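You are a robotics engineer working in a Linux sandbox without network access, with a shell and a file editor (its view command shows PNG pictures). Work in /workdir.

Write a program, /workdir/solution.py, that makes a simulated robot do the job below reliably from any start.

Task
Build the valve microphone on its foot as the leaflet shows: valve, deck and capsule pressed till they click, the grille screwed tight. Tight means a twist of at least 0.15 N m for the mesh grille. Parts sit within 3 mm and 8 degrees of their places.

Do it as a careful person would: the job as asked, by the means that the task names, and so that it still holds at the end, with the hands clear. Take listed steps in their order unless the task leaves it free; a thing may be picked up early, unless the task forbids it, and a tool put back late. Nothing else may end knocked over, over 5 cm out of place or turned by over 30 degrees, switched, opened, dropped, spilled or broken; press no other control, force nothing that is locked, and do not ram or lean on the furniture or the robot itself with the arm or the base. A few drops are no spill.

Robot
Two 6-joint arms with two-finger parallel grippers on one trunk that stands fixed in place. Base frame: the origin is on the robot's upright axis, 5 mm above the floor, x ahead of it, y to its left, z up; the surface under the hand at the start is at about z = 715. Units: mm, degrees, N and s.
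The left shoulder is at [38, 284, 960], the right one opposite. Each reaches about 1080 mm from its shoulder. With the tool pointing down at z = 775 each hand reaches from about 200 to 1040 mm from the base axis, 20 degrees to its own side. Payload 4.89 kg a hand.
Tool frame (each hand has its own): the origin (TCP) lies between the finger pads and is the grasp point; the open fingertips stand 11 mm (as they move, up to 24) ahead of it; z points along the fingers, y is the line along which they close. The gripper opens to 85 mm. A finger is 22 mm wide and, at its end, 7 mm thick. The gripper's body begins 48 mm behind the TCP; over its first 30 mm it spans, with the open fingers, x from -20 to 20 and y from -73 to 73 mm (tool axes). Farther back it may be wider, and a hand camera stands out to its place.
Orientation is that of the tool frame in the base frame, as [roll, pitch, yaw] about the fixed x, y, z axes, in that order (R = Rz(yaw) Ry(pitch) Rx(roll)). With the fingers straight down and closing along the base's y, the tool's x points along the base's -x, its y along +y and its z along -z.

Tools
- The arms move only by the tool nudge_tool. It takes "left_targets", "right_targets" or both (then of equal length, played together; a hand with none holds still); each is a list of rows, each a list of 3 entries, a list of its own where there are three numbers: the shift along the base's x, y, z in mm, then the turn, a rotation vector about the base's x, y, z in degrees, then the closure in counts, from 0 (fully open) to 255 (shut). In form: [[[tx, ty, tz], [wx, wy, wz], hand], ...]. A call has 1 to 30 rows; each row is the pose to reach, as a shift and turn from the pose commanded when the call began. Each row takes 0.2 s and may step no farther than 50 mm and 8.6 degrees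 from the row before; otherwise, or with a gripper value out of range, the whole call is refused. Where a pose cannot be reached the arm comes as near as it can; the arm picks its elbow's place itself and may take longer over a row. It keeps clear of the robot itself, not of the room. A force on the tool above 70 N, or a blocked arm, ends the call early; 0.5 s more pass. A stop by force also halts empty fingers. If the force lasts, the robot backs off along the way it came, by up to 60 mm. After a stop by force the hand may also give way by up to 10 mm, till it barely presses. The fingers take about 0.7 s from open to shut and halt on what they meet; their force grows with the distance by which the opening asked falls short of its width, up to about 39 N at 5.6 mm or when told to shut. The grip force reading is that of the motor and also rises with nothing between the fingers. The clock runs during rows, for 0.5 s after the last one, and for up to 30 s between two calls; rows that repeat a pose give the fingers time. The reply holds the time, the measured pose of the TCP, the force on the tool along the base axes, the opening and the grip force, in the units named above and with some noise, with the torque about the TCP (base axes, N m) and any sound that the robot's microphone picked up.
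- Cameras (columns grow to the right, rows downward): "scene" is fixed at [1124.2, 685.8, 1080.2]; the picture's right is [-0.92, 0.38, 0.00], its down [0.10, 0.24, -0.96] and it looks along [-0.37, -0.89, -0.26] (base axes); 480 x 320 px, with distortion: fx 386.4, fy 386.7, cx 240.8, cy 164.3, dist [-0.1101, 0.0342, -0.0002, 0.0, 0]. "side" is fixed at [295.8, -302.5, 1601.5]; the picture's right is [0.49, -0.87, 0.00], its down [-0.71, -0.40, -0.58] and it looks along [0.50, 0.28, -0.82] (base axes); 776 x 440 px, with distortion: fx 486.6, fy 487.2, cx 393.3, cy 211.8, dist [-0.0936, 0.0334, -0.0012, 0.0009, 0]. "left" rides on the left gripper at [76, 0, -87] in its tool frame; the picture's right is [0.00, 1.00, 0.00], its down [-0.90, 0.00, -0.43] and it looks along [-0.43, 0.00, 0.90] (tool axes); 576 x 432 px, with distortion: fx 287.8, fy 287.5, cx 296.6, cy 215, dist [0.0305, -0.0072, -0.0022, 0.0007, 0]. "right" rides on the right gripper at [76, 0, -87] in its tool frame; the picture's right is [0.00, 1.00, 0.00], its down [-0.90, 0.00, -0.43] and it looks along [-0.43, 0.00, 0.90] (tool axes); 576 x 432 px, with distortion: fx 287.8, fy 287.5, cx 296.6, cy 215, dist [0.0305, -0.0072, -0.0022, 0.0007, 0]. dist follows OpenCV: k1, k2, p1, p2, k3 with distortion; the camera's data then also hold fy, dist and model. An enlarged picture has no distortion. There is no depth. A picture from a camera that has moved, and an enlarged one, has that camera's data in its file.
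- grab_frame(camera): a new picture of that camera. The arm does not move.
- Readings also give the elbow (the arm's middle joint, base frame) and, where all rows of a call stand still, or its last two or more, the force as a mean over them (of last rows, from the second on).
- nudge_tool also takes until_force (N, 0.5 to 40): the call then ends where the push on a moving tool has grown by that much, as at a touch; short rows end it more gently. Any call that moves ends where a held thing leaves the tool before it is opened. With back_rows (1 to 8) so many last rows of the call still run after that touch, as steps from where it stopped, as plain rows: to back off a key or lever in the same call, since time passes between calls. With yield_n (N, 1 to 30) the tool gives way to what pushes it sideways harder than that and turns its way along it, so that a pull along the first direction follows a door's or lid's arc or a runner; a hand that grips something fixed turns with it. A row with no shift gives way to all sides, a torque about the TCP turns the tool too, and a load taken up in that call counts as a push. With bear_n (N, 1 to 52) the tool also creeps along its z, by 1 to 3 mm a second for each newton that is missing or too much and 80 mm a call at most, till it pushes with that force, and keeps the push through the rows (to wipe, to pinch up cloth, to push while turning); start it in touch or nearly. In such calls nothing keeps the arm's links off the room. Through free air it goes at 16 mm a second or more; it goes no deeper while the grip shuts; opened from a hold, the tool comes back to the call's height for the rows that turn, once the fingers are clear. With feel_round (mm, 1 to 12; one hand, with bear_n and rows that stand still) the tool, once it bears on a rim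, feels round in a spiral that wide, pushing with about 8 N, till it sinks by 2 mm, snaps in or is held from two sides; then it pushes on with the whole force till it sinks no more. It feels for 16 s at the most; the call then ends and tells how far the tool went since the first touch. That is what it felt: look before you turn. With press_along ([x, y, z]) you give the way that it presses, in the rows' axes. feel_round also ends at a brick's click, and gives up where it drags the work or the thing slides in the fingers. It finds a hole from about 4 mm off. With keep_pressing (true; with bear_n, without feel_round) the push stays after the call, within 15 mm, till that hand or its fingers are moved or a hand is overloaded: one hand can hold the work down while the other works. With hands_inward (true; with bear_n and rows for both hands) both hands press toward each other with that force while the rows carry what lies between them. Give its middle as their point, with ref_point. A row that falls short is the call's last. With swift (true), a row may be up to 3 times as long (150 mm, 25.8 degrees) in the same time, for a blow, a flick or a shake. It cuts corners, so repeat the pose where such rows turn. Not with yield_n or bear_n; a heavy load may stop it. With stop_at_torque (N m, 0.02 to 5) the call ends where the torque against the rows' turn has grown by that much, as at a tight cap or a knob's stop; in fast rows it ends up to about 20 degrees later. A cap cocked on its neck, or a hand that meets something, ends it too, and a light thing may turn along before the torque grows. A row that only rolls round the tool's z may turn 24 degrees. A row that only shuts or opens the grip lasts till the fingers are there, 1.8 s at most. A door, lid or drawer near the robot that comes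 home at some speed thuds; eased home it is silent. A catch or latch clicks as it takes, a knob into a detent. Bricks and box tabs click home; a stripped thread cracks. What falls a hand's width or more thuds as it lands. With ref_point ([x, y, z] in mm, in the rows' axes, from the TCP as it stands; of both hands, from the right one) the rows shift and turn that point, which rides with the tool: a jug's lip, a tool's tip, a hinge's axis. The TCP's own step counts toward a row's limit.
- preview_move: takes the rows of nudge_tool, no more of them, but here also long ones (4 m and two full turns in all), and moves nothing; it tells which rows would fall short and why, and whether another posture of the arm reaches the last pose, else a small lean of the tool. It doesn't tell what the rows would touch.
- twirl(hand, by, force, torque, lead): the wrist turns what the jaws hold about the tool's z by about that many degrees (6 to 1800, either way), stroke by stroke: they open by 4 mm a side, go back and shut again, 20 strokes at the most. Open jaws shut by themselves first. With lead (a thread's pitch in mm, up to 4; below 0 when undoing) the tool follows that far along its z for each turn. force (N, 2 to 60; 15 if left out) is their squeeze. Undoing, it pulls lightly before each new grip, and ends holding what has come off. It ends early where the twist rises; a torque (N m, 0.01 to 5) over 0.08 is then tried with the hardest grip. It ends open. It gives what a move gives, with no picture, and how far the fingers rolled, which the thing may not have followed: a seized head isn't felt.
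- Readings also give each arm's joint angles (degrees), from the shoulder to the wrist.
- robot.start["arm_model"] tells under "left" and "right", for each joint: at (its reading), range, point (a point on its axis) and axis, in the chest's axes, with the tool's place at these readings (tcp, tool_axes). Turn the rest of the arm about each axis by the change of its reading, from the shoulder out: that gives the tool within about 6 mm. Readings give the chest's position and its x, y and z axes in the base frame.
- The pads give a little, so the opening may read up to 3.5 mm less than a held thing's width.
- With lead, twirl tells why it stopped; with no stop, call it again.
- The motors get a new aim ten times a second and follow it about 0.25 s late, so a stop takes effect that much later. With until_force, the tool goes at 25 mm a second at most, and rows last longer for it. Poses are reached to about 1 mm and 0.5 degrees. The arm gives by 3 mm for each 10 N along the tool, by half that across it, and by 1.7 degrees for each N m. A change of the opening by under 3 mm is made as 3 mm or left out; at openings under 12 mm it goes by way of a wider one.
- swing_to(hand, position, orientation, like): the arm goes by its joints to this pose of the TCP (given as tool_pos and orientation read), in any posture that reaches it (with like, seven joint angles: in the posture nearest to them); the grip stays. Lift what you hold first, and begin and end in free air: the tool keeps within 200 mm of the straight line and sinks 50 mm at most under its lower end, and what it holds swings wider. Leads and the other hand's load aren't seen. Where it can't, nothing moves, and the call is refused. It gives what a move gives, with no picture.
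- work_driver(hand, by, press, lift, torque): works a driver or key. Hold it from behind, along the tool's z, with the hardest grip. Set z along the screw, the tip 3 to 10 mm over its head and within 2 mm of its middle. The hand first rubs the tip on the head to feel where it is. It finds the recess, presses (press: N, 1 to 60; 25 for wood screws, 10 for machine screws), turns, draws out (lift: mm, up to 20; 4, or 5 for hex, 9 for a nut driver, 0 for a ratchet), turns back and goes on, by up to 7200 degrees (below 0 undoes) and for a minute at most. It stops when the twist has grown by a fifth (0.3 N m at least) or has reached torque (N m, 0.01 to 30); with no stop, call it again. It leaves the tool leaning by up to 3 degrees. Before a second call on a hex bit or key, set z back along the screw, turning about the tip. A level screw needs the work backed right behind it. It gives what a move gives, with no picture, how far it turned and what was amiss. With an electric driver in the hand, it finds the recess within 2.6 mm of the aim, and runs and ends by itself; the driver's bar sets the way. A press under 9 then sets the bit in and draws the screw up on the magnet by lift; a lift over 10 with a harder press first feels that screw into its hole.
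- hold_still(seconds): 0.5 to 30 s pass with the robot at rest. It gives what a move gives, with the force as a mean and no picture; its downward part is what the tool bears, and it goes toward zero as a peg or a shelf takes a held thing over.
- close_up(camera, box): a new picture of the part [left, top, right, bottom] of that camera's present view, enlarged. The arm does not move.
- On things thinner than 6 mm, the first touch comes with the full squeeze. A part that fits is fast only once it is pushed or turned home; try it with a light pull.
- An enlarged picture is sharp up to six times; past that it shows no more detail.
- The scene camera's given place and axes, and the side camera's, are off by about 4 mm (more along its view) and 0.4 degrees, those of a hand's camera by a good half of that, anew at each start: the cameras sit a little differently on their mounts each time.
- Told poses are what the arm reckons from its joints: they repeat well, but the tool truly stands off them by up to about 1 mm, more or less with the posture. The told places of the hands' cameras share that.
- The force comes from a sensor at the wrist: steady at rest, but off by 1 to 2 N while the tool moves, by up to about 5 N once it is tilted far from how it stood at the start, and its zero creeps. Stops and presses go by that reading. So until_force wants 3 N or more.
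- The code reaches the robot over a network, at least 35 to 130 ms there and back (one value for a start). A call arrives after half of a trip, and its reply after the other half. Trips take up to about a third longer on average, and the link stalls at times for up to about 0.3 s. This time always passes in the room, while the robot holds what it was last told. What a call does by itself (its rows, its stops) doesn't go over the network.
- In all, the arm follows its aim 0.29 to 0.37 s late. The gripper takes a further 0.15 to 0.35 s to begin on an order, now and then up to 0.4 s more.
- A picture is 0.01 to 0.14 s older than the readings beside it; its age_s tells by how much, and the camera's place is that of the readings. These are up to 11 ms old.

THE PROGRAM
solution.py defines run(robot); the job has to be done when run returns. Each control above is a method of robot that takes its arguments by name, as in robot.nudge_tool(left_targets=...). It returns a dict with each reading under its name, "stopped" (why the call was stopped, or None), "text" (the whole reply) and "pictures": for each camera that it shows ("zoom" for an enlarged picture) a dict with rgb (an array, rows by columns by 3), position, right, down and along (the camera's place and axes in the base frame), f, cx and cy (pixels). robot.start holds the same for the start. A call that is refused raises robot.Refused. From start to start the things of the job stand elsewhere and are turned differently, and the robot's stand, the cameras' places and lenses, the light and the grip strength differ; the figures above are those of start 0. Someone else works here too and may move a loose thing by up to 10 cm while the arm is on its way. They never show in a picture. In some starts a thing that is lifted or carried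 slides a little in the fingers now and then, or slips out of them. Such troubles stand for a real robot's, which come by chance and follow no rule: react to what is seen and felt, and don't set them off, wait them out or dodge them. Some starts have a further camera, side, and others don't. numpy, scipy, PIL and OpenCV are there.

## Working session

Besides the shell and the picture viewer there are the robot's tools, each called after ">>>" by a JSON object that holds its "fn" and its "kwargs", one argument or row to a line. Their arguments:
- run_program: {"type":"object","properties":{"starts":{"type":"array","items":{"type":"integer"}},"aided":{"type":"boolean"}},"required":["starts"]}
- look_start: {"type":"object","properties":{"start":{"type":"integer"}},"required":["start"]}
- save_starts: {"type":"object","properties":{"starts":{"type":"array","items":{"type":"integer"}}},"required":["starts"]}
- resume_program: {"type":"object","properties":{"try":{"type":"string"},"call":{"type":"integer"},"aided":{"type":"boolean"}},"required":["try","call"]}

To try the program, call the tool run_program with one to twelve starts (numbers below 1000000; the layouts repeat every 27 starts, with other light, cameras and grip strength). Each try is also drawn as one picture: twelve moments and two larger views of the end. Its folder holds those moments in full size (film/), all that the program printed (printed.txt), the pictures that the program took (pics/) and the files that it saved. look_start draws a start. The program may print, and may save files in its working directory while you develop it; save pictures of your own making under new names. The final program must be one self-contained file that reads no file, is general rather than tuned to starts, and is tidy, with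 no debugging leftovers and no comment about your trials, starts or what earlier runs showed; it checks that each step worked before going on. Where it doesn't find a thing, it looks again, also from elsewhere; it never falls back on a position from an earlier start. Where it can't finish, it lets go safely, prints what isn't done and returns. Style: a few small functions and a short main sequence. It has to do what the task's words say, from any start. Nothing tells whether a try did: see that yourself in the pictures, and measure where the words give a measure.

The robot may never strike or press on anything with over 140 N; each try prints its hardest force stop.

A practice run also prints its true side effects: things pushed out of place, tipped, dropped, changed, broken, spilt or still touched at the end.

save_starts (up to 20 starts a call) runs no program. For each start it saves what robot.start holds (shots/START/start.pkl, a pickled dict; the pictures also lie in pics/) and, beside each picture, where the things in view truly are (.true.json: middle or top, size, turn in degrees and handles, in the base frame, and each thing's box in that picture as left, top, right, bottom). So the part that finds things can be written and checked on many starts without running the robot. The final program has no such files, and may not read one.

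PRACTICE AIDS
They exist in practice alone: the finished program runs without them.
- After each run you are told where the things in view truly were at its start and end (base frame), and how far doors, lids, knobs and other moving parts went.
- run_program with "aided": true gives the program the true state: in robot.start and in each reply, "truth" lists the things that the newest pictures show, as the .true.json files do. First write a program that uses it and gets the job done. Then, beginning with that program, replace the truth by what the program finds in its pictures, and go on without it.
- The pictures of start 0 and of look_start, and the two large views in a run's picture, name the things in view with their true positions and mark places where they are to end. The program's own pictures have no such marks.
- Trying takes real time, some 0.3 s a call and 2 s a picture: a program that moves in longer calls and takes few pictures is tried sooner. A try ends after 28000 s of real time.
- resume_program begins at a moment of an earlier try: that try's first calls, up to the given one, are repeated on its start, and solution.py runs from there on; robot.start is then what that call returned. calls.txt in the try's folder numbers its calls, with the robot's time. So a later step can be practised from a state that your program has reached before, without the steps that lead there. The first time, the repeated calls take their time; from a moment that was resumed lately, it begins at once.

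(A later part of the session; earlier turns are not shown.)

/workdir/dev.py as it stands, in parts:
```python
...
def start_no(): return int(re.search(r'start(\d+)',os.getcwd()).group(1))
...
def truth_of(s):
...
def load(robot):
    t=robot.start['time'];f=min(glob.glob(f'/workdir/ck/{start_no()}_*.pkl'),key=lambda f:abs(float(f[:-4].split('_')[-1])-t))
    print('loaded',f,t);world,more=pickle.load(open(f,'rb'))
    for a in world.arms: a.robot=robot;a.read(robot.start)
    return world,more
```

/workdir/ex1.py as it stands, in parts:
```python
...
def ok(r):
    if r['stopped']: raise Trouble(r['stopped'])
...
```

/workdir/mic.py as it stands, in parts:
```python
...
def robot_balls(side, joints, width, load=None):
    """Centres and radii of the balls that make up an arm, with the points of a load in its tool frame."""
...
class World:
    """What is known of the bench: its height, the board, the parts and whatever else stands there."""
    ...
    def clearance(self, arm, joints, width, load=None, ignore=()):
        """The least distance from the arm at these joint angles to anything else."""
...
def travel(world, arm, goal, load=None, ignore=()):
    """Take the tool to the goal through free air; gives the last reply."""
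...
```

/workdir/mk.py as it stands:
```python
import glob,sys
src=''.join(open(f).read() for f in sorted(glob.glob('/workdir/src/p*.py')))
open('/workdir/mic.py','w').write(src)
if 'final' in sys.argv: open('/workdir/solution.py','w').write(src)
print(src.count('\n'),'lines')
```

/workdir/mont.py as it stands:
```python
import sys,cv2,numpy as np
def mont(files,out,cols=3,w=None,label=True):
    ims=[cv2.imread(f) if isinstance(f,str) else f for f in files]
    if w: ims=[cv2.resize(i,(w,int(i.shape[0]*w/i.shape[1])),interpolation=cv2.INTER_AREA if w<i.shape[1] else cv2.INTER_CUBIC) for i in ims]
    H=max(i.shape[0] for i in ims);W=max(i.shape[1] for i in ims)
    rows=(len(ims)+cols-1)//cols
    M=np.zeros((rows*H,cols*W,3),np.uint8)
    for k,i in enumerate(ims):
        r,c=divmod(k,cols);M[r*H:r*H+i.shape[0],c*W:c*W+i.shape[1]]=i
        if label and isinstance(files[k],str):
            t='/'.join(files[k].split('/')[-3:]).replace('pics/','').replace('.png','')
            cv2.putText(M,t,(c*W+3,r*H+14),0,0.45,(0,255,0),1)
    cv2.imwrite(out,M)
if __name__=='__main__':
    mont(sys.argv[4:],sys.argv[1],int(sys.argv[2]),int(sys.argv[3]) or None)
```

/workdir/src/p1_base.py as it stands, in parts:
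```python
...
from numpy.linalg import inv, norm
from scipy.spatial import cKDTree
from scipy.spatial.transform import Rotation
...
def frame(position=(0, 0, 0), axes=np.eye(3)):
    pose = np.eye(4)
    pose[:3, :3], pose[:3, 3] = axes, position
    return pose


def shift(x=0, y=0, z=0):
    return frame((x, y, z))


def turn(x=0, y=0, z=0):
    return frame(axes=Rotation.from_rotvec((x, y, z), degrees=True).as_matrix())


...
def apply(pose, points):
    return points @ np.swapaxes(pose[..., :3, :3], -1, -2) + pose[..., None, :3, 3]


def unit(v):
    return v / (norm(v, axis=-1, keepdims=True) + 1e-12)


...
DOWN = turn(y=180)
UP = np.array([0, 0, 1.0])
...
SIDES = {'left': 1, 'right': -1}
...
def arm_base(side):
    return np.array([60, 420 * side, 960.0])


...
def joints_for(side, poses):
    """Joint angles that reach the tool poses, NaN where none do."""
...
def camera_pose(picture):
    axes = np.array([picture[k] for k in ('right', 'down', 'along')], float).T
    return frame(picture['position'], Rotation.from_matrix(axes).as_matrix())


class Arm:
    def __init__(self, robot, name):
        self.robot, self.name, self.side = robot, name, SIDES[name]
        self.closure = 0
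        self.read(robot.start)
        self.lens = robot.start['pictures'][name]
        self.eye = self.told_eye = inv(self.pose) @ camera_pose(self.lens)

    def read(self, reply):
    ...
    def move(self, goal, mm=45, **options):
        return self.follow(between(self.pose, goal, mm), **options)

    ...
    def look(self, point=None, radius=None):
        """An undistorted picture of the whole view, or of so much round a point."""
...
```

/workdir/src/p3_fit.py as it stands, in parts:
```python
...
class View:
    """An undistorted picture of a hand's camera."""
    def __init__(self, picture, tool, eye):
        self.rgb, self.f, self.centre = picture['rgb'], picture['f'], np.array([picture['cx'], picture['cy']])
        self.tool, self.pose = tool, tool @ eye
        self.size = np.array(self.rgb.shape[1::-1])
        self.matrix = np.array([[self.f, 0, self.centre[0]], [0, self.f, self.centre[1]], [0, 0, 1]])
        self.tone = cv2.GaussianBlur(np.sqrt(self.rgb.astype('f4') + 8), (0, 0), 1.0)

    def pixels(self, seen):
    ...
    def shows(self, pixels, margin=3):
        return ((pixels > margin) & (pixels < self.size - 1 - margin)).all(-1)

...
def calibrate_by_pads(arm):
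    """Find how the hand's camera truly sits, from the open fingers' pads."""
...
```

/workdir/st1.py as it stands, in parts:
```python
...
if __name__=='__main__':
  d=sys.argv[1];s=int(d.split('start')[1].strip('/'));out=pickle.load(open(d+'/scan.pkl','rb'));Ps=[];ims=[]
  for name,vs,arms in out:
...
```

View /workdir/v/a.png

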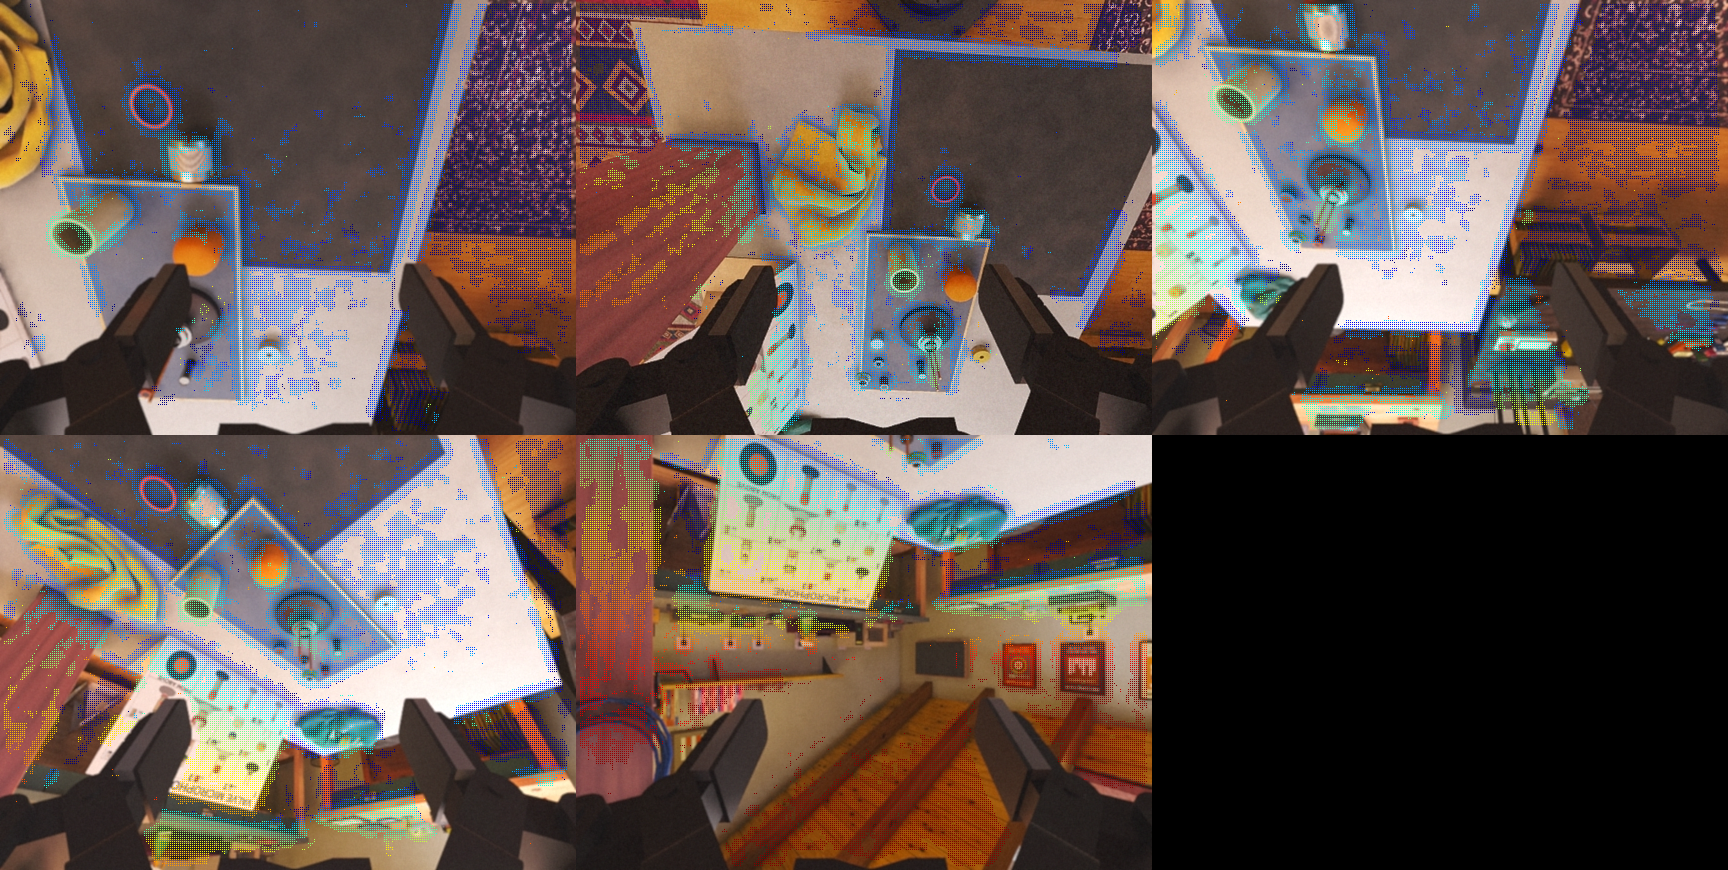

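View /workdir/v/b.png

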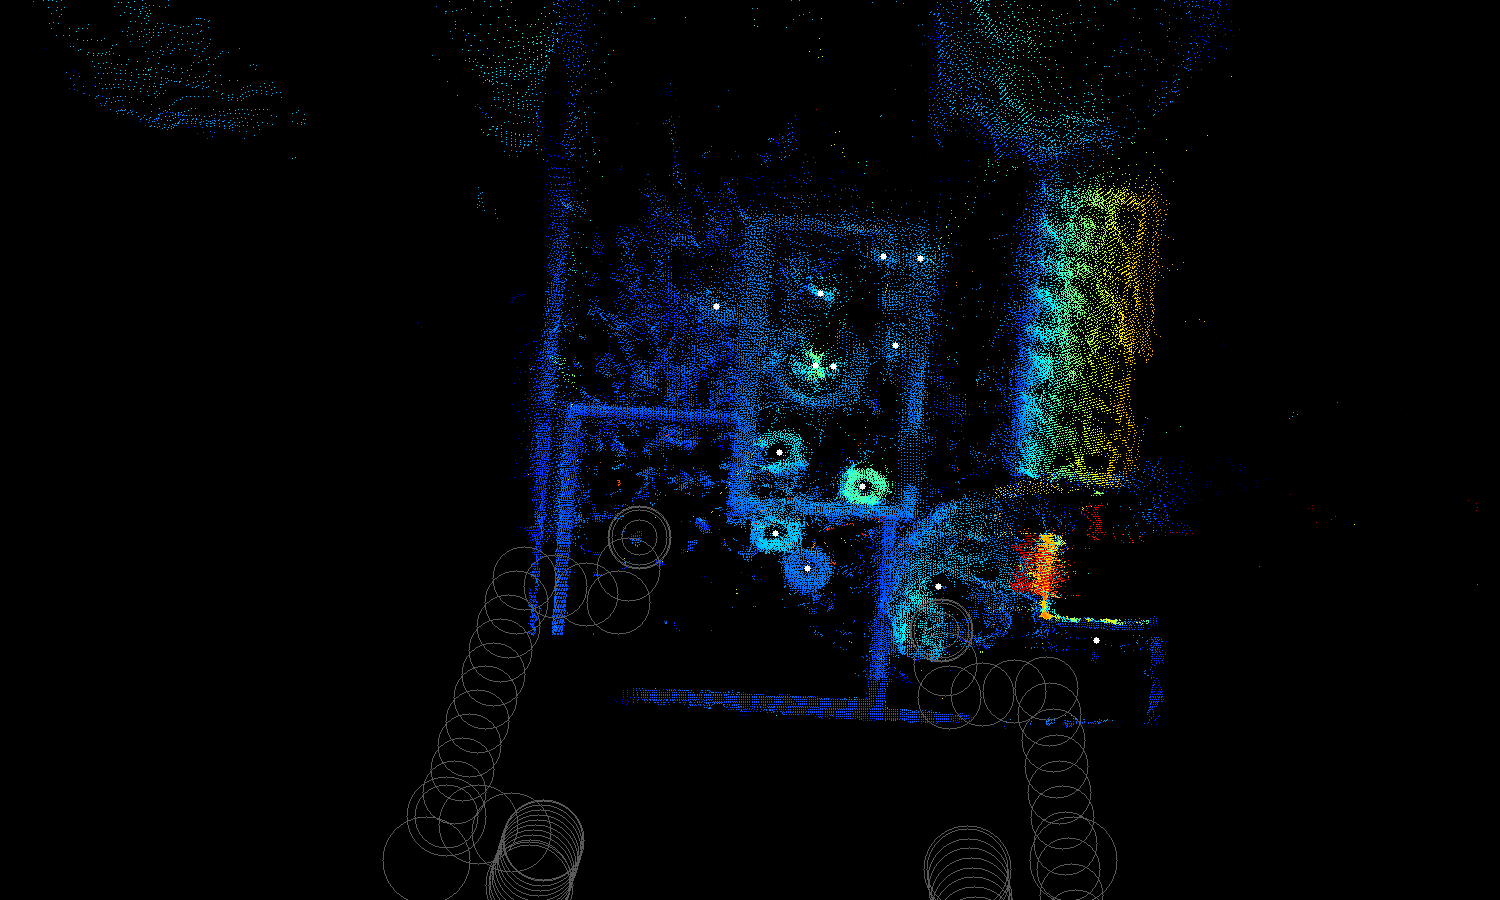

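```bash
cd /workdir && cat > src/p4_stereo.py <<'E'


# ---------------------------------------------------------------- depth from three pictures

def texture(view):
    """The picture's fine detail, evened out in contrast."""
    grey = view.tone.mean(2)
    detail = grey - cv2.GaussianBlur(grey, (0, 0), 3)
    return detail / np.sqrt(cv2.GaussianBlur(detail ** 2, (0, 0), 3) + 0.03 ** 2)


def stereo(views):
    """The depth at every second pixel of the first view, where the two others bear it out; else 0."""
    first, nearness = views[0], np.arange(0, 1 / 170, 5e-5)
    own, *others = (texture(view) for view in views)

    def mean(picture):
        return cv2.blur(picture, (11, 11))[::2, ::2]

    def likeness(view, other, near):
        relative = inv(view.pose) @ first.pose
        warp = view.matrix @ (relative[:3, :3] + near * np.outer(relative[:3, 3], UP)) @ inv(first.matrix)
        moved = cv2.warpPerspective(other, warp, first.size.tolist(), flags=cv2.INTER_LINEAR | cv2.WARP_INVERSE_MAP)
        return mean(moved * own) / np.sqrt(mean(moved ** 2) + 0.02)
    scores = np.array([np.minimum(*(likeness(view, other, near) for view, other in zip(views[1:], others)))
                       for near in nearness]) / np.sqrt(mean(own ** 2) + 0.02)
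    best = np.clip(scores.argmax(0), 1, len(nearness) - 2)
    before, peak, after = (np.take_along_axis(scores, best[None] + k, 0)[0] for k in (-1, 0, 1))
    rival = np.where(abs(np.arange(len(nearness))[:, None, None] - best) > 4, scores, 0).max(0)
    sure = (peak > 0.6) & (peak > rival + 0.15) & (best > 8) & (peak >= before) & (peak >= after)
    sure = cv2.filterSpeckles((best * sure).astype(np.int16), 0, 30, 1)[0] > 0
    exact = best + np.clip(0.5 * (before - after) / np.minimum(before - 2 * peak + after, -1e-6), -0.5, 0.5)
    return sure / (nearness[1] * exact)


class Scan:
    """The points in the room that three nearby views show, without those on the arms."""

    def __init__(self, views, arms):
        self.view, self.depth = views[0], stereo(views)
        v, u = np.nonzero(self.depth)
        rays = np.c_[2 * u, 2 * v, np.ones(len(u))] @ inv(self.view.matrix).T
        points = apply(self.view.pose, rays * self.depth[v, u, None])
        points = points[((points > (220, -1000, 600)) & (points < (1350, 1000, 1600))).all(1)]
        for arm in arms:
            centres, radii = robot_balls(arm.side, arm.joints, arm.width)
            gaps, nearest = cKDTree(centres).query(points)
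            points = points[gaps > radii[nearest] + 45]
        self.points = points

    def votes(self, points):
        """1 for points that this scan saw too, -1 for those that it looked through."""
        seen = apply(inv(self.view.pose), points)
        pixels = self.view.pixels(seen)
        shown = self.view.shows(pixels) & (seen[:, 2] > 0)
        u, v = (pixels * shown[:, None] / 2).astype(int).T
        depth, tolerance = self.depth[v, u] * shown, 10 + 0.03 * seen[:, 2]
        return (depth > 0) * (1 * (abs(depth - seen[:, 2]) < tolerance) - (depth > seen[:, 2] + 2 * tolerance))


def cloud(scans):
    points = np.vstack([scan.points for scan in scans])
    return points[sum(scan.votes(points) for scan in scans) > 0]


def table_height(points):
    near = points[(points[:, 0] < 950) & (abs(points[:, 2] - 720) < 50), 2]
    counts, levels = np.histogram(near, np.arange(670, 771))
    counts = ndimage.gaussian_filter1d(counts * 1.0, 1.5)
    peaks = (counts == ndimage.maximum_filter1d(counts, 7)) & (counts > 0.4 * counts.max())
    return levels[peaks.argmax()] + 0.5


class Clutter:
    """All that stands on the bench as solid columns; what is very tall is taken to go on upward."""
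    CELL, CORNER, SHAPE = 10, np.array([200, -1000, 680]), (116, 201, 60)

    def __init__(self, points, table):
        cells = ((points[points[:, 2] > table + 26] - self.CORNER) / self.CELL + 0.5).astype(int)
        counts = np.zeros(self.SHAPE, 'f4')
        np.add.at(counts, tuple(np.minimum(cells, np.array(self.SHAPE) - 1).T), 1)
        solid = (counts > 0) & (ndimage.uniform_filter(counts, 3) * 27 > 11.5)
        solid[..., -1] |= solid[..., int((table + 290 - self.CORNER[2]) / self.CELL):].any(-1)
        self.solid = np.maximum.accumulate(solid[..., ::-1], -1)[..., ::-1]
        self.field = ndimage.distance_transform_edt(~self.solid, self.CELL).astype('f4')

    def distance(self, points):
        cells = np.clip(((points - self.CORNER) / self.CELL + 0.5).astype(int), 0, np.array(self.SHAPE) - 1)
        return self.field[cells[..., 0], cells[..., 1], cells[..., 2]] + np.maximum(self.CORNER[0] - points[..., 0], 0)
E
python3 - <<'E'
p='/workdir/src/p1_base.py';s=open(p).read()
s=s.replace("from scipy.spatial import","from scipy import ndimage\nfrom scipy.spatial import",1)
s+='''
    def look_closely(self):
        """The whole view at three times the size, put together from enlarged pictures."""
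        height, width = (n // 3 for n in self.lens['rgb'].shape[:2])
        tiles = [[self.robot.close_up(camera=self.name, box=[u * width, v * height, (u + 1) * width, (v + 1) * height])
                  ['pictures']['zoom'] for u in range(3)] for v in range(3)]
        print([(t['f'],t['cx'],t['cy'],t['rgb'].shape) for r in tiles for t in r])
        picture = dict(tiles[0][0], rgb=np.vstack([np.hstack([tile['rgb'] for tile in row]) for row in tiles]))
        self.pose = camera_pose(picture) @ inv(self.told_eye)
        return View(picture, self.pose, self.eye)
'''
open(p,'w').write(s)
p='/workdir/src/p3_fit.py';s=open(p).read()
s=s.replace("""        self.tone = cv2.GaussianBlur(np.sqrt(self.rgb.astype('f4') + 8), (0, 0), 1.0)
""","""
    @functools.cached_property
    def tone(self):
        return cv2.GaussianBlur(np.sqrt(self.rgb.astype('f4') + 8), (0, 0), 1.0)
""")
open(p,'w').write(s)
E
python3 mk.py
cat > sc1.py <<'E'
from dev import *
from ex1 import ok
import time
def pack(v): return dict(rgb=v.rgb,f=v.f,cx=v.centre[0],cy=v.centre[1]),v.tool,inv(v.tool)@v.pose
def viewpoints(world,arm,point,distance,count):
    outward=unit(np.cross(point-arm_base(arm.side),UP))
    axes=np.array([turn(*outward*lean)@turn(z=yaw)@turn(y=-pitch)@DOWN for lean in(0,12,24,36) for yaw in range(-135,136,15) for pitch in(-12,0,12)])
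    sight=arm.eye[:3,:3]@unit(np.array([0,-.2,1]))
    axes[:,:3,3]=point-axes[:,:3,:3]@(arm.eye[:3,3]+distance*sight)
    good=world.clearance(arm,joints_for(arm.side,axes),85)>35
    poses=axes[good];ways=poses[:,:3,:3]@sight;poses,ways=poses[ways[:,2]<-.8],ways[ways[:,2]<-.8]
    n=len(poses);chosen=[]
    if not n: return 0,[]
    feat=np.c_[ways,.25*poses[:,:3,0]];gap=1-norm(ways[:,:2],axis=1)
    for k in range(count):
        i=gap.argmax();chosen.append(poses[i]);d=norm(feat-feat[i],axis=1);gap=d if k==0 else np.minimum(gap,d)
    return n,chosen
def run(robot):
    T=truth_of(start_no());arms=[Arm(robot,h) for h in SIDES];world=World(arms);out=[];scans=[]
    def triple(arm,offs):
        vs=[]
        for o in offs:
            if o is not None: ok(arm.move(o))
            vs.append(arm.look())
        out.append((arm.name,[pack(v) for v in vs],[(a.side,a.joints,a.width) for a in arms]))
        scans.append(Scan(vs[::-1],arms))
    def remap():
        P=cloud(scans);world.table=table_height(P);world.clutter=Clutter(P,world.table)
    for arm in arms: print('pads %.2f'%calibrate_by_pads(arm))
    for arm in arms:
        p=arm.pose;triple(arm,[shift(0,-arm.side*55,20)@p,shift(-45,-arm.side*30,40)@p,shift(0,0,20)@p])
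    remap();home={a:a.pose for a in arms}
    def room(arm):
        c,r=robot_balls(arm.side,arm.joints,85);return (world.clutter.distance(c)-r)[c[:,2]>1100].min()
    print('table',world.table,[room(a) for a in arms])
    for arm in sorted(arms,key=room,reverse=True):
        y=home[arm][1,3]
        for pitch,head,x,z in((20,25,580,1100),(85,55,520,1130),(85,65,680,1130)):
            p=frame([x,y-arm.side*50,z])@turn(z=-arm.side*head)@turn(y=-pitch)@DOWN
            ps=[p,p@shift(y=-arm.side*50),p@shift(40,-arm.side*20,20)]
            c=world.clearance(arm,joints_for(arm.side,np.array(ps)),85).min()
            if c<40: print(arm.name,pitch,head,'skip %.0f'%c);continue
            try: ok(travel(world,arm,p))
            except Trouble as e: print(arm.name,pitch,head,e);continue
            triple(arm,[None]+ps[1:])
        remap()
        try: ok(travel(world,arm,home[arm]))
        except Trouble as e: print(arm.name,'home',e)
    v=T['valve'];F=frame(v['centre'][:2]+[v['foot_top_z'][0]])@turn(z=v['yaw'])@shift(105);print('table',world.table,F[2,3]-12)
    def park(arm):
        P=np.array([frame((x,arm.side*y,z))@DOWN for x in(280,340,400,480) for y in range(50,601,50) for z in(1080,1160,1240)])
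        c=world.clearance(arm,joints_for(arm.side,P),85);i=(np.minimum(c,60)*10+norm(P[:,:3,3]-F[:3,3],axis=1)).argmax()
        print('park',arm.name,P[i,:3,3],'%.0f'%c[i]);ok(travel(world,arm,P[i]))
    for a in arms: park(a)
    ns=[viewpoints(world,a,F[:3,3]+UP*60,290,4) for a in arms];print('views',[n[0] for n in ns])
    k=int(ns[1][0]>ns[0][0]);arm=arms[k];foot=[];mos=[]
    for p in ns[k][1]:
        ok(travel(world,arm,p));foot.append(pack(arm.look(F[:3,3]+UP*65,90)))
    for pt in ((F@shift(-120,25))[:3,3],(F@shift(170,25))[:3,3]):
        for p in viewpoints(world,arm,pt,400,3)[1]:
            ok(travel(world,arm,p));mos.append(pack(arm.look_closely()))
    for a in arms: a.robot=None;a.pad_sights=[(View(*pack(v)),e) for v,e in a.pad_sights]
    pickle.dump(dict(scan=out,arms=arms,k=k,foot=foot,mos=mos),open('scan.pkl','wb'))
E
```

```text
682 lines
```

>>> {"fn": "run_program", "kwargs": {
  "starts": [6,0]
}}

```text
start 6: the program ran to its end; ended at 96 s after 109 calls; force stops 0; side effects: none; picture: runs/017_start6/film.png
truly, at the start (base frame, mm): transformer can middle [966.0, -173.0, 752.0], turned -83.0 degrees; round circuit card middle [962.0, -222.0, 749.0], turned -167.0 degrees; trim ring middle [498.0, -75.0, 734.0], turned -8.0 degrees; body tube middle [620.0, -146.0, 782.0], turned 153.0 degrees; foam windscreen middle [672.0, -38.0, 767.0], turned 104.0 degrees; miniature valve middle [910.0, -92.0, 764.0], turned 177.0 degrees; capsule deck middle [890.0, 43.0, 738.0], turned -170.0 degrees; microphone capsule middle [832.0, -189.0, 751.0], turned 1.0 degrees; mesh grille middle [550.0, -33.0, 753.0], turned 86.0 degrees; coiled lead middle [390.0, -450.0, 1139.0], turned -93.0 degrees; yellow duster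 middle [471.0, -245.0, 747.0], its own corners [[377.0, -241.0, 730.0], [483.0, -232.0, 730.0], [563.0, -318.0, 730.0], [386.0, -306.0, 730.0]], 30% lying open; microphone foot middle [802.0, -85.0, 807.0], turned 177.0 degrees; microphone job board middle [801.0, -109.0, 736.0], turned 177.0 degrees
truly, at the end (base frame, mm): transformer can middle [966.0, -173.0, 752.0], turned -83.0 degrees; round circuit card middle [962.0, -222.0, 749.0], turned -167.0 degrees; trim ring middle [498.0, -75.0, 734.0], turned -8.0 degrees; body tube middle [620.0, -146.0, 782.0], turned 153.0 degrees; foam windscreen middle [672.0, -38.0, 767.0], turned 104.0 degrees; miniature valve middle [910.0, -92.0, 764.0], turned 177.0 degrees; capsule deck middle [890.0, 43.0, 738.0], turned -170.0 degrees; microphone capsule middle [832.0, -189.0, 751.0], turned 1.0 degrees; mesh grille middle [550.0, -33.0, 753.0], turned 86.0 degrees; coiled lead middle [390.0, -450.0, 1139.0], turned -93.0 degrees; yellow duster middle [471.0, -245.0, 747.0], its own corners [[377.0, -241.0, 730.0], [483.0, -232.0, 730.0], [563.0, -318.0, 730.0], [386.0, -306.0, 730.0]], 30% lying open; microphone foot middle [802.0, -85.0, 807.0], turned 177.0 degrees; microphone job board middle [801.0, -109.0, 736.0], turned 177.0 degrees
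pads 0.86
pads 0.94
table 726.5 [np.float64(326.6180725097656), np.float64(49.8276252746582)]
right 20 25 skip -46
right 85 55 skip -45
right 85 65 skip -99
table 726.5 730.0
park left [ 280.  600. 1240.] 172
park right [ 280. -600. 1240.] 129
views [122, 0]
[(882.4, 889.6, 645.7, (435, 576, 3)), (868.7, 313.8, 642.5, (435, 576, 3)), (883.0, -261.1, 646.1, (435, 576, 3)), (873.4, 884.1, 213.8, (435, 576, 3)), (866.6, 313.7, 214.1, (435, 576, 3)), (873.0, -257.8, 214.0, (435, 576, 3)), (878.9, 889.0, -220.6, (435, 576, 3)), (866.9, 313.9, -216.3, (435, 576, 3)), (878.4, -260.0, -219.9, (435, 576, 3))]
[(882.4, 889.6, 645.7, (435, 576, 3)), (868.7, 313.8, 642.5, (435, 576, 3)), (883.0, -261.1, 646.1, (435, 576, 3)), (873.4, 884.1, 213.8, (435, 576, 3)), (866.6, 313.7, 214.1, (435, 576, 3)), (873.0, -257.8, 214.0, (435, 576, 3)), (878.9, 889.0, -220.6, (435, 576, 3)), (866.9, 313.9, -216.3, (435, 576, 3)), (878.4, -260.0, -219.9, (435, 576, 3))]
[(882.4, 889.6, 645.7, (435, 576, 3)), (868.7, 313.8, 642.5, (435, 576, 3)), (883.0, -261.1, 646.1, (435, 576, 3)), (873.4, 884.1, 213.8, (435, 576, 3)), (866.6, 313.7, 214.1, (435, 576, 3)), (873.0, -257.8, 214.0, (435, 576, 3)), (878.9, 889.0, -220.6, (435, 576, 3)), (866.9, 313.9, -216.3, (435, 576, 3)), (878.4, -260.0, -219.9, (435, 576, 3))]
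[(882.4, 889.6, 645.7, (435, 576, 3)), (868.7, 313.8, 642.5, (435, 576, 3)), (883.0, -261.1, 646.1, (435, 576, 3)), (873.4, 884.1, 213.8, (435, 576, 3)), (866.6, 313.7, 214.1, (435, 576, 3)), (873.0, -257.8, 214.0, (435, 576, 3)), (878.9, 889.0, -220.6, (435, 576, 3)), (866.9, 313.9, -216.3, (435, 576, 3)), (878.4, -260.0, -219.9, (435, 576, 3))]
[(882.4, 889.6, 645.7, (435, 576, 3)), (868.7, 313.8, 642.5, (435, 576, 3)), (883.0, -261.1, 646.1, (435, 576, 3)), (873.4, 884.1, 213.8, (435, 576, 3)), (866.6, 313.7, 214.1, (435, 576, 3)), (873.0, -257.8, 214.0, (435, 576, 3)), (878.9, 889.0, -220.6, (435, 576, 3)), (866.9, 313.9, -216.3, (435, 576, 3)), (878.4, -260.0, -219.9, (435, 576, 3))]
[(882.4, 889.6, 645.7, (435, 576, 3)), (868.7, 313.8, 642.5, (435, 576, 3)), (883.0, -261.1, 646.1, (435, 576, 3)), (873.4, 884.1, 213.8, (435, 576, 3)), (866.6, 313.7, 214.1, (435, 576, 3)), (873.0, -257.8, 214.0, (435, 576, 3)), (878.9, 889.0, -220.6, (435, 576, 3)), (866.9, 313.9, -216.3, (435, 576, 3)), (878.4, -260.0, -219.9, (435, 576, 3))]

start 0: the program crashed; ended at 35 s after 39 calls; force stops 0; side effects: none; picture: runs/017_start0/film.png
truly, at the start (base frame, mm): transformer can middle [974.0, 111.0, 727.0], turned -136.0 degrees; round circuit card middle [714.0, 28.0, 723.0], turned -38.0 degrees; trim ring middle [582.0, -246.0, 721.0], turned 54.0 degrees; body tube middle [667.0, -282.0, 760.0], turned 162.0 degrees; foam windscreen middle [829.0, -211.0, 755.0], turned -53.0 degrees; miniature valve middle [884.0, 16.0, 751.0], turned -134.0 degrees; capsule deck middle [877.0, 109.0, 736.0], turned 45.0 degrees; microphone capsule middle [996.0, 10.0, 737.0], turned 98.0 degrees; mesh grille middle [641.0, -57.0, 747.0], turned 158.0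 degrees; coiled lead middle [828.0, -610.0, 1125.0], turned -44.0 degrees; yellow duster middle [724.0, -417.0, 733.0], its own corners [[660.0, -485.0, 716.0], [721.0, -399.0, 716.0], [838.0, -393.0, 716.0], [715.0, -520.0, 716.0]], 30% lying open; microphone foot middle [813.0, -59.0, 799.0], turned -134.0 degrees
truly, at the end (base frame, mm): transformer can middle [974.0, 111.0, 727.0], turned -136.0 degrees; round circuit card middle [714.0, 28.0, 723.0], turned -38.0 degrees; trim ring middle [582.0, -246.0, 721.0], turned 54.0 degrees; body tube middle [667.0, -282.0, 760.0], turned 162.0 degrees; foam windscreen middle [829.0, -211.0, 755.0], turned -53.0 degrees; miniature valve middle [884.0, 16.0, 751.0], turned -134.0 degrees; capsule deck middle [877.0, 109.0, 736.0], turned 45.0 degrees; microphone capsule middle [996.0, 10.0, 737.0], turned 98.0 degrees; mesh grille middle [641.0, -57.0, 747.0], turned 158.0 degrees; coiled lead middle [828.0, -610.0, 1125.0], turned -44.0 degrees; yellow duster middle [724.0, -417.0, 733.0], its own corners [[660.0, -485.0, 716.0], [721.0, -399.0, 716.0], [838.0, -393.0, 716.0], [715.0, -520.0, 716.0]], 30% lying open
pads 0.96
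pads 0.90
table 714.5 [np.float64(369.1315612792969), np.float64(224.5843963623047)]
right 20 25 skip -15
right 85 55 skip -99
right 85 65 skip -99
table 714.5 715.0
park left [ 280.  600. 1240.] 184
park right [ 280. -400. 1240.] 84
Traceback (most recent call last):
  File "/workdir/sc1.py", line 54, in run
    for a in arms: park(a)
                   ~~~~^^^
  File "/workdir/sc1.py", line 53, in park
    print('park',arm.name,P[i,:3,3],'%.0f'%c[i]);ok(travel(world,arm,P[i]))
                                                    ~~~~~~^^^^^^^^^^^^^^^^
  File "/workdir/mic.py", line 659, in travel
    way = route(world, arm, goal, load, ignore)
  File "/workdir/mic.py", line 654, in route
    raise Trouble('no clear way for the %s arm' % arm.name)
mic.Trouble: no clear way for the right arm
```

```bash
cd /workdir && python3 - <<'E'
p='/workdir/src/p1_base.py';s=open(p).read()
s=s[:s.index("    def look_closely")]+'''    def look_closely(self):
        """The whole view at three times the size, put together from enlarged pictures."""
        height, width = self.lens['rgb'].shape[:2]
        whole = dict({k: 3 * self.lens[k] for k in ('f', 'cx', 'cy')}, rgb=np.zeros((3 * height, 3 * width, 3), 'u1'))
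        for u, v in itertools.product(range(3), repeat=2):
            box = [int(n) for n in (u * 0.32 * width, v * 0.32 * height,
                                    (u * 0.32 + 0.36) * width, (v * 0.32 + 0.36) * height)]
            tile = self.robot.close_up(camera=self.name, box=box)['pictures']['zoom']
            cv2.warpAffine(tile['rgb'], (lens_matrix(whole) @ inv(lens_matrix(tile)))[:2], (3 * width, 3 * height),
                           whole['rgb'], borderMode=cv2.BORDER_TRANSPARENT)
        self.pose = camera_pose(tile) @ inv(self.told_eye)
        return View(whole, self.pose, self.eye)
'''
s=s.replace('''class Arm:''','''def lens_matrix(picture):
    return np.array([[picture['f'], 0, picture['cx']], [0, picture['f'], picture['cy']], [0, 0, 1]])


class Arm:''')
open(p,'w').write(s)
p='/workdir/src/p3_fit.py';s=open(p).read()
s=s.replace("np.array([[self.f, 0, self.centre[0]], [0, self.f, self.centre[1]], [0, 0, 1]])","lens_matrix(picture)")
open(p,'w').write(s)
s=open('/workdir/sc1.py').read()
s=s.replace("""    for a in arms: park(a)
""","""    pickle.dump(dict(scan=out),open('scan.pkl','wb'))
    for a in arms:
        try: park(a)
        except Trouble as e: print(e)
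""")
open('/workdir/sc1.py','w').write(s)
E
python3 mk.py
cat > st2.py <<'E'
from dev import *
from mont import mont
import sys,time,types
def scans_of(d):
    f=d+'/scans_cache.pkl'
    out=pickle.load(open(d+'/scan.pkl','rb'))['scan']
    return [Scan([View(*p) for p in vs][::-1],[types.SimpleNamespace(side=a,joints=b,width=c) for a,b,c in arms]) for name,vs,arms in out],out
def draw(cl,T,arms,table,P=None):
    H=cl.solid.sum(-1)*10+680-table;im=cv2.applyColorMap((np.sqrt(np.clip(H/450,0,1))*255).astype('u1'),cv2.COLORMAP_JET);im[H<=0]=0
    im=cv2.resize(im[::-1,::-1],None,fx=3,fy=3,interpolation=0)
    px=lambda p:(int((1000-p[1])*.3+1),int((1350-p[0])*.3+1))
    for side,q,w in arms:
        c,r=robot_balls(side,q,w)
        for a,b in zip(c,r):
            if b>20: cv2.circle(im,px(a),int(b*.3),(90,90,90),1)
    for n,t in T.items(): cv2.circle(im,px(t['centre']),1,(255,255,255),-1)
    return im
if __name__=='__main__':
  ims=[]
  for d in sys.argv[1:]:
    s=int(d.split('start')[1].strip('/'));scans,out=scans_of(d);P=cloud(scans);t=table_height(P);T=truth_of(s)
    im=draw(Clutter(P,t),T,out[0][2],t);cv2.putText(im,'%d %.1f'%(s,t-T['valve']['foot_top_z'][0]+12),(5,20),0,.6,(0,255,0),1);ims.append(im)
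  mont(ims,'v/a.png',3)
E
```

```text
689 lines
```

>>> {"fn": "run_program", "kwargs": {
  "starts": [0,4]
}}

```text
start 0: the program ran to its end; ended at 98 s after 113 calls; force stops 0; side effects: none; picture: runs/018_start0/film.png
truly, at the start (base frame, mm): transformer can middle [974.0, 111.0, 727.0], turned -136.0 degrees; round circuit card middle [714.0, 28.0, 723.0], turned -38.0 degrees; trim ring middle [582.0, -246.0, 721.0], turned 54.0 degrees; body tube middle [667.0, -282.0, 760.0], turned 162.0 degrees; foam windscreen middle [829.0, -211.0, 755.0], turned -53.0 degrees; miniature valve middle [884.0, 16.0, 751.0], turned -134.0 degrees; capsule deck middle [877.0, 109.0, 736.0], turned 45.0 degrees; microphone capsule middle [996.0, 10.0, 737.0], turned 98.0 degrees; mesh grille middle [641.0, -57.0, 747.0], turned 158.0 degrees; coiled lead middle [828.0, -610.0, 1125.0], turned -44.0 degrees; yellow duster middle [724.0, -417.0, 733.0], its own corners [[660.0, -485.0, 716.0], [721.0, -399.0, 716.0], [838.0, -393.0, 716.0], [715.0, -520.0, 716.0]], 30% lying open; microphone foot middle [813.0, -59.0, 799.0], turned -134.0 degrees
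truly, at the end (base frame, mm): transformer can middle [974.0, 111.0, 727.0], turned -136.0 degrees; round circuit card middle [714.0, 28.0, 723.0], turned -38.0 degrees; trim ring middle [582.0, -246.0, 721.0], turned 54.0 degrees; body tube middle [667.0, -282.0, 760.0], turned 162.0 degrees; foam windscreen middle [829.0, -211.0, 755.0], turned -53.0 degrees; miniature valve middle [884.0, 16.0, 751.0], turned -134.0 degrees; capsule deck middle [877.0, 109.0, 736.0], turned 45.0 degrees; microphone capsule middle [996.0, 10.0, 737.0], turned 98.0 degrees; mesh grille middle [641.0, -57.0, 747.0], turned 158.0 degrees; coiled lead middle [828.0, -610.0, 1125.0], turned -44.0 degrees; yellow duster middle [724.0, -417.0, 733.0], its own corners [[660.0, -485.0, 716.0], [721.0, -399.0, 716.0], [838.0, -393.0, 716.0], [715.0, -520.0, 716.0]], 30% lying open; microphone foot middle [813.0, -59.0, 799.0], turned -134.0 degrees; microphone job board middle [831.0, -76.0, 721.0], turned -134.0 degrees
pads 0.96
pads 0.90
table 713.5 [np.float64(169.27755737304688), np.float64(223.9343719482422)]
right 85 55 skip -99
right 85 65 skip -99
table 713.5 715.0
park left [ 280.  600. 1240.] 184
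park right [ 280. -400. 1240.] 81
no clear way for the right arm
views [127, 10]

start 4: the program ran to its end; ended at 95 s after 109 calls; force stops 0; side effects: none; picture: runs/018_start4/film.png
truly, at the start (base frame, mm): transformer can middle [958.0, -489.0, 733.0], turned -7.0 degrees; round circuit card middle [796.0, -172.0, 729.0], turned 115.0 degrees; trim ring middle [684.0, -398.0, 740.0], turned 102.0 degrees; body tube middle [548.0, -258.0, 765.0], turned -103.0 degrees; foam windscreen middle [639.0, -167.0, 749.0], turned 94.0 degrees; miniature valve middle [915.0, -320.0, 757.0], turned 174.0 degrees; capsule deck middle [1023.0, -261.0, 744.0], turned 25.0 degrees; microphone capsule middle [989.0, -411.0, 744.0], turned -7.0 degrees; mesh grille middle [613.0, -351.0, 760.0], turned 111.0 degrees; coiled lead middle [376.0, -654.0, 1132.0], turned -96.0 degrees; yellow duster middle [466.0, -454.0, 740.0], its own corners [[373.0, -445.0, 723.0], [479.0, -441.0, 723.0], [555.0, -530.0, 723.0], [379.0, -510.0, 723.0]], 30% lying open
truly, at the end (base frame, mm): transformer can middle [958.0, -489.0, 733.0], turned -7.0 degrees; round circuit card middle [796.0, -172.0, 729.0], turned 115.0 degrees; trim ring middle [684.0, -398.0, 740.0], turned 102.0 degrees; body tube middle [548.0, -258.0, 765.0], turned -103.0 degrees; foam windscreen middle [639.0, -167.0, 749.0], turned 94.0 degrees; miniature valve middle [915.0, -320.0, 757.0], turned 174.0 degrees; capsule deck middle [1023.0, -261.0, 744.0], turned 25.0 degrees; microphone capsule middle [989.0, -411.0, 744.0], turned -7.0 degrees; mesh grille middle [613.0, -351.0, 760.0], turned 111.0 degrees; yellow duster middle [466.0, -454.0, 740.0], its own corners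 [[373.0, -445.0, 723.0], [479.0, -441.0, 723.0], [555.0, -530.0, 723.0], [379.0, -510.0, 723.0]], 30% lying open; microphone foot middle [804.0, -308.0, 803.0], turned 174.0 degrees; microphone job board middle [802.0, -332.0, 728.0], turned 174.0 degrees; coiled lead middle [376.0, -654.0, 1132.0], turned -96.0 degrees
pads 0.93
pads 0.88
table 719.5 [np.float64(324.4101867675781), np.float64(158.11534118652344)]
right 20 25 skip -10
right 85 55 skip -99
right 85 65 skip -99
table 719.5 722.0
park left [ 280.  600. 1240.] 178
park right [ 280.  -50. 1240.] 129
views [4, 116]
```

```bash
cd /workdir && time python3 st2.py runs/018_start0 runs/018_start4 runs/017_start6 && python3 - <<'E'
import pickle,cv2,sys
sys.path.insert(0,'/workdir')
from mont import mont
d=pickle.load(open('/workdir/runs/018_start0/scan.pkl','rb'))
mont([m[0]['rgb'][...,::-1].copy() for m in d['mos']],'/workdir/v/b.png',3,640)
E
```

```text
real	0m11.143s
user	0m13.991s
sys	0m1.590s
```

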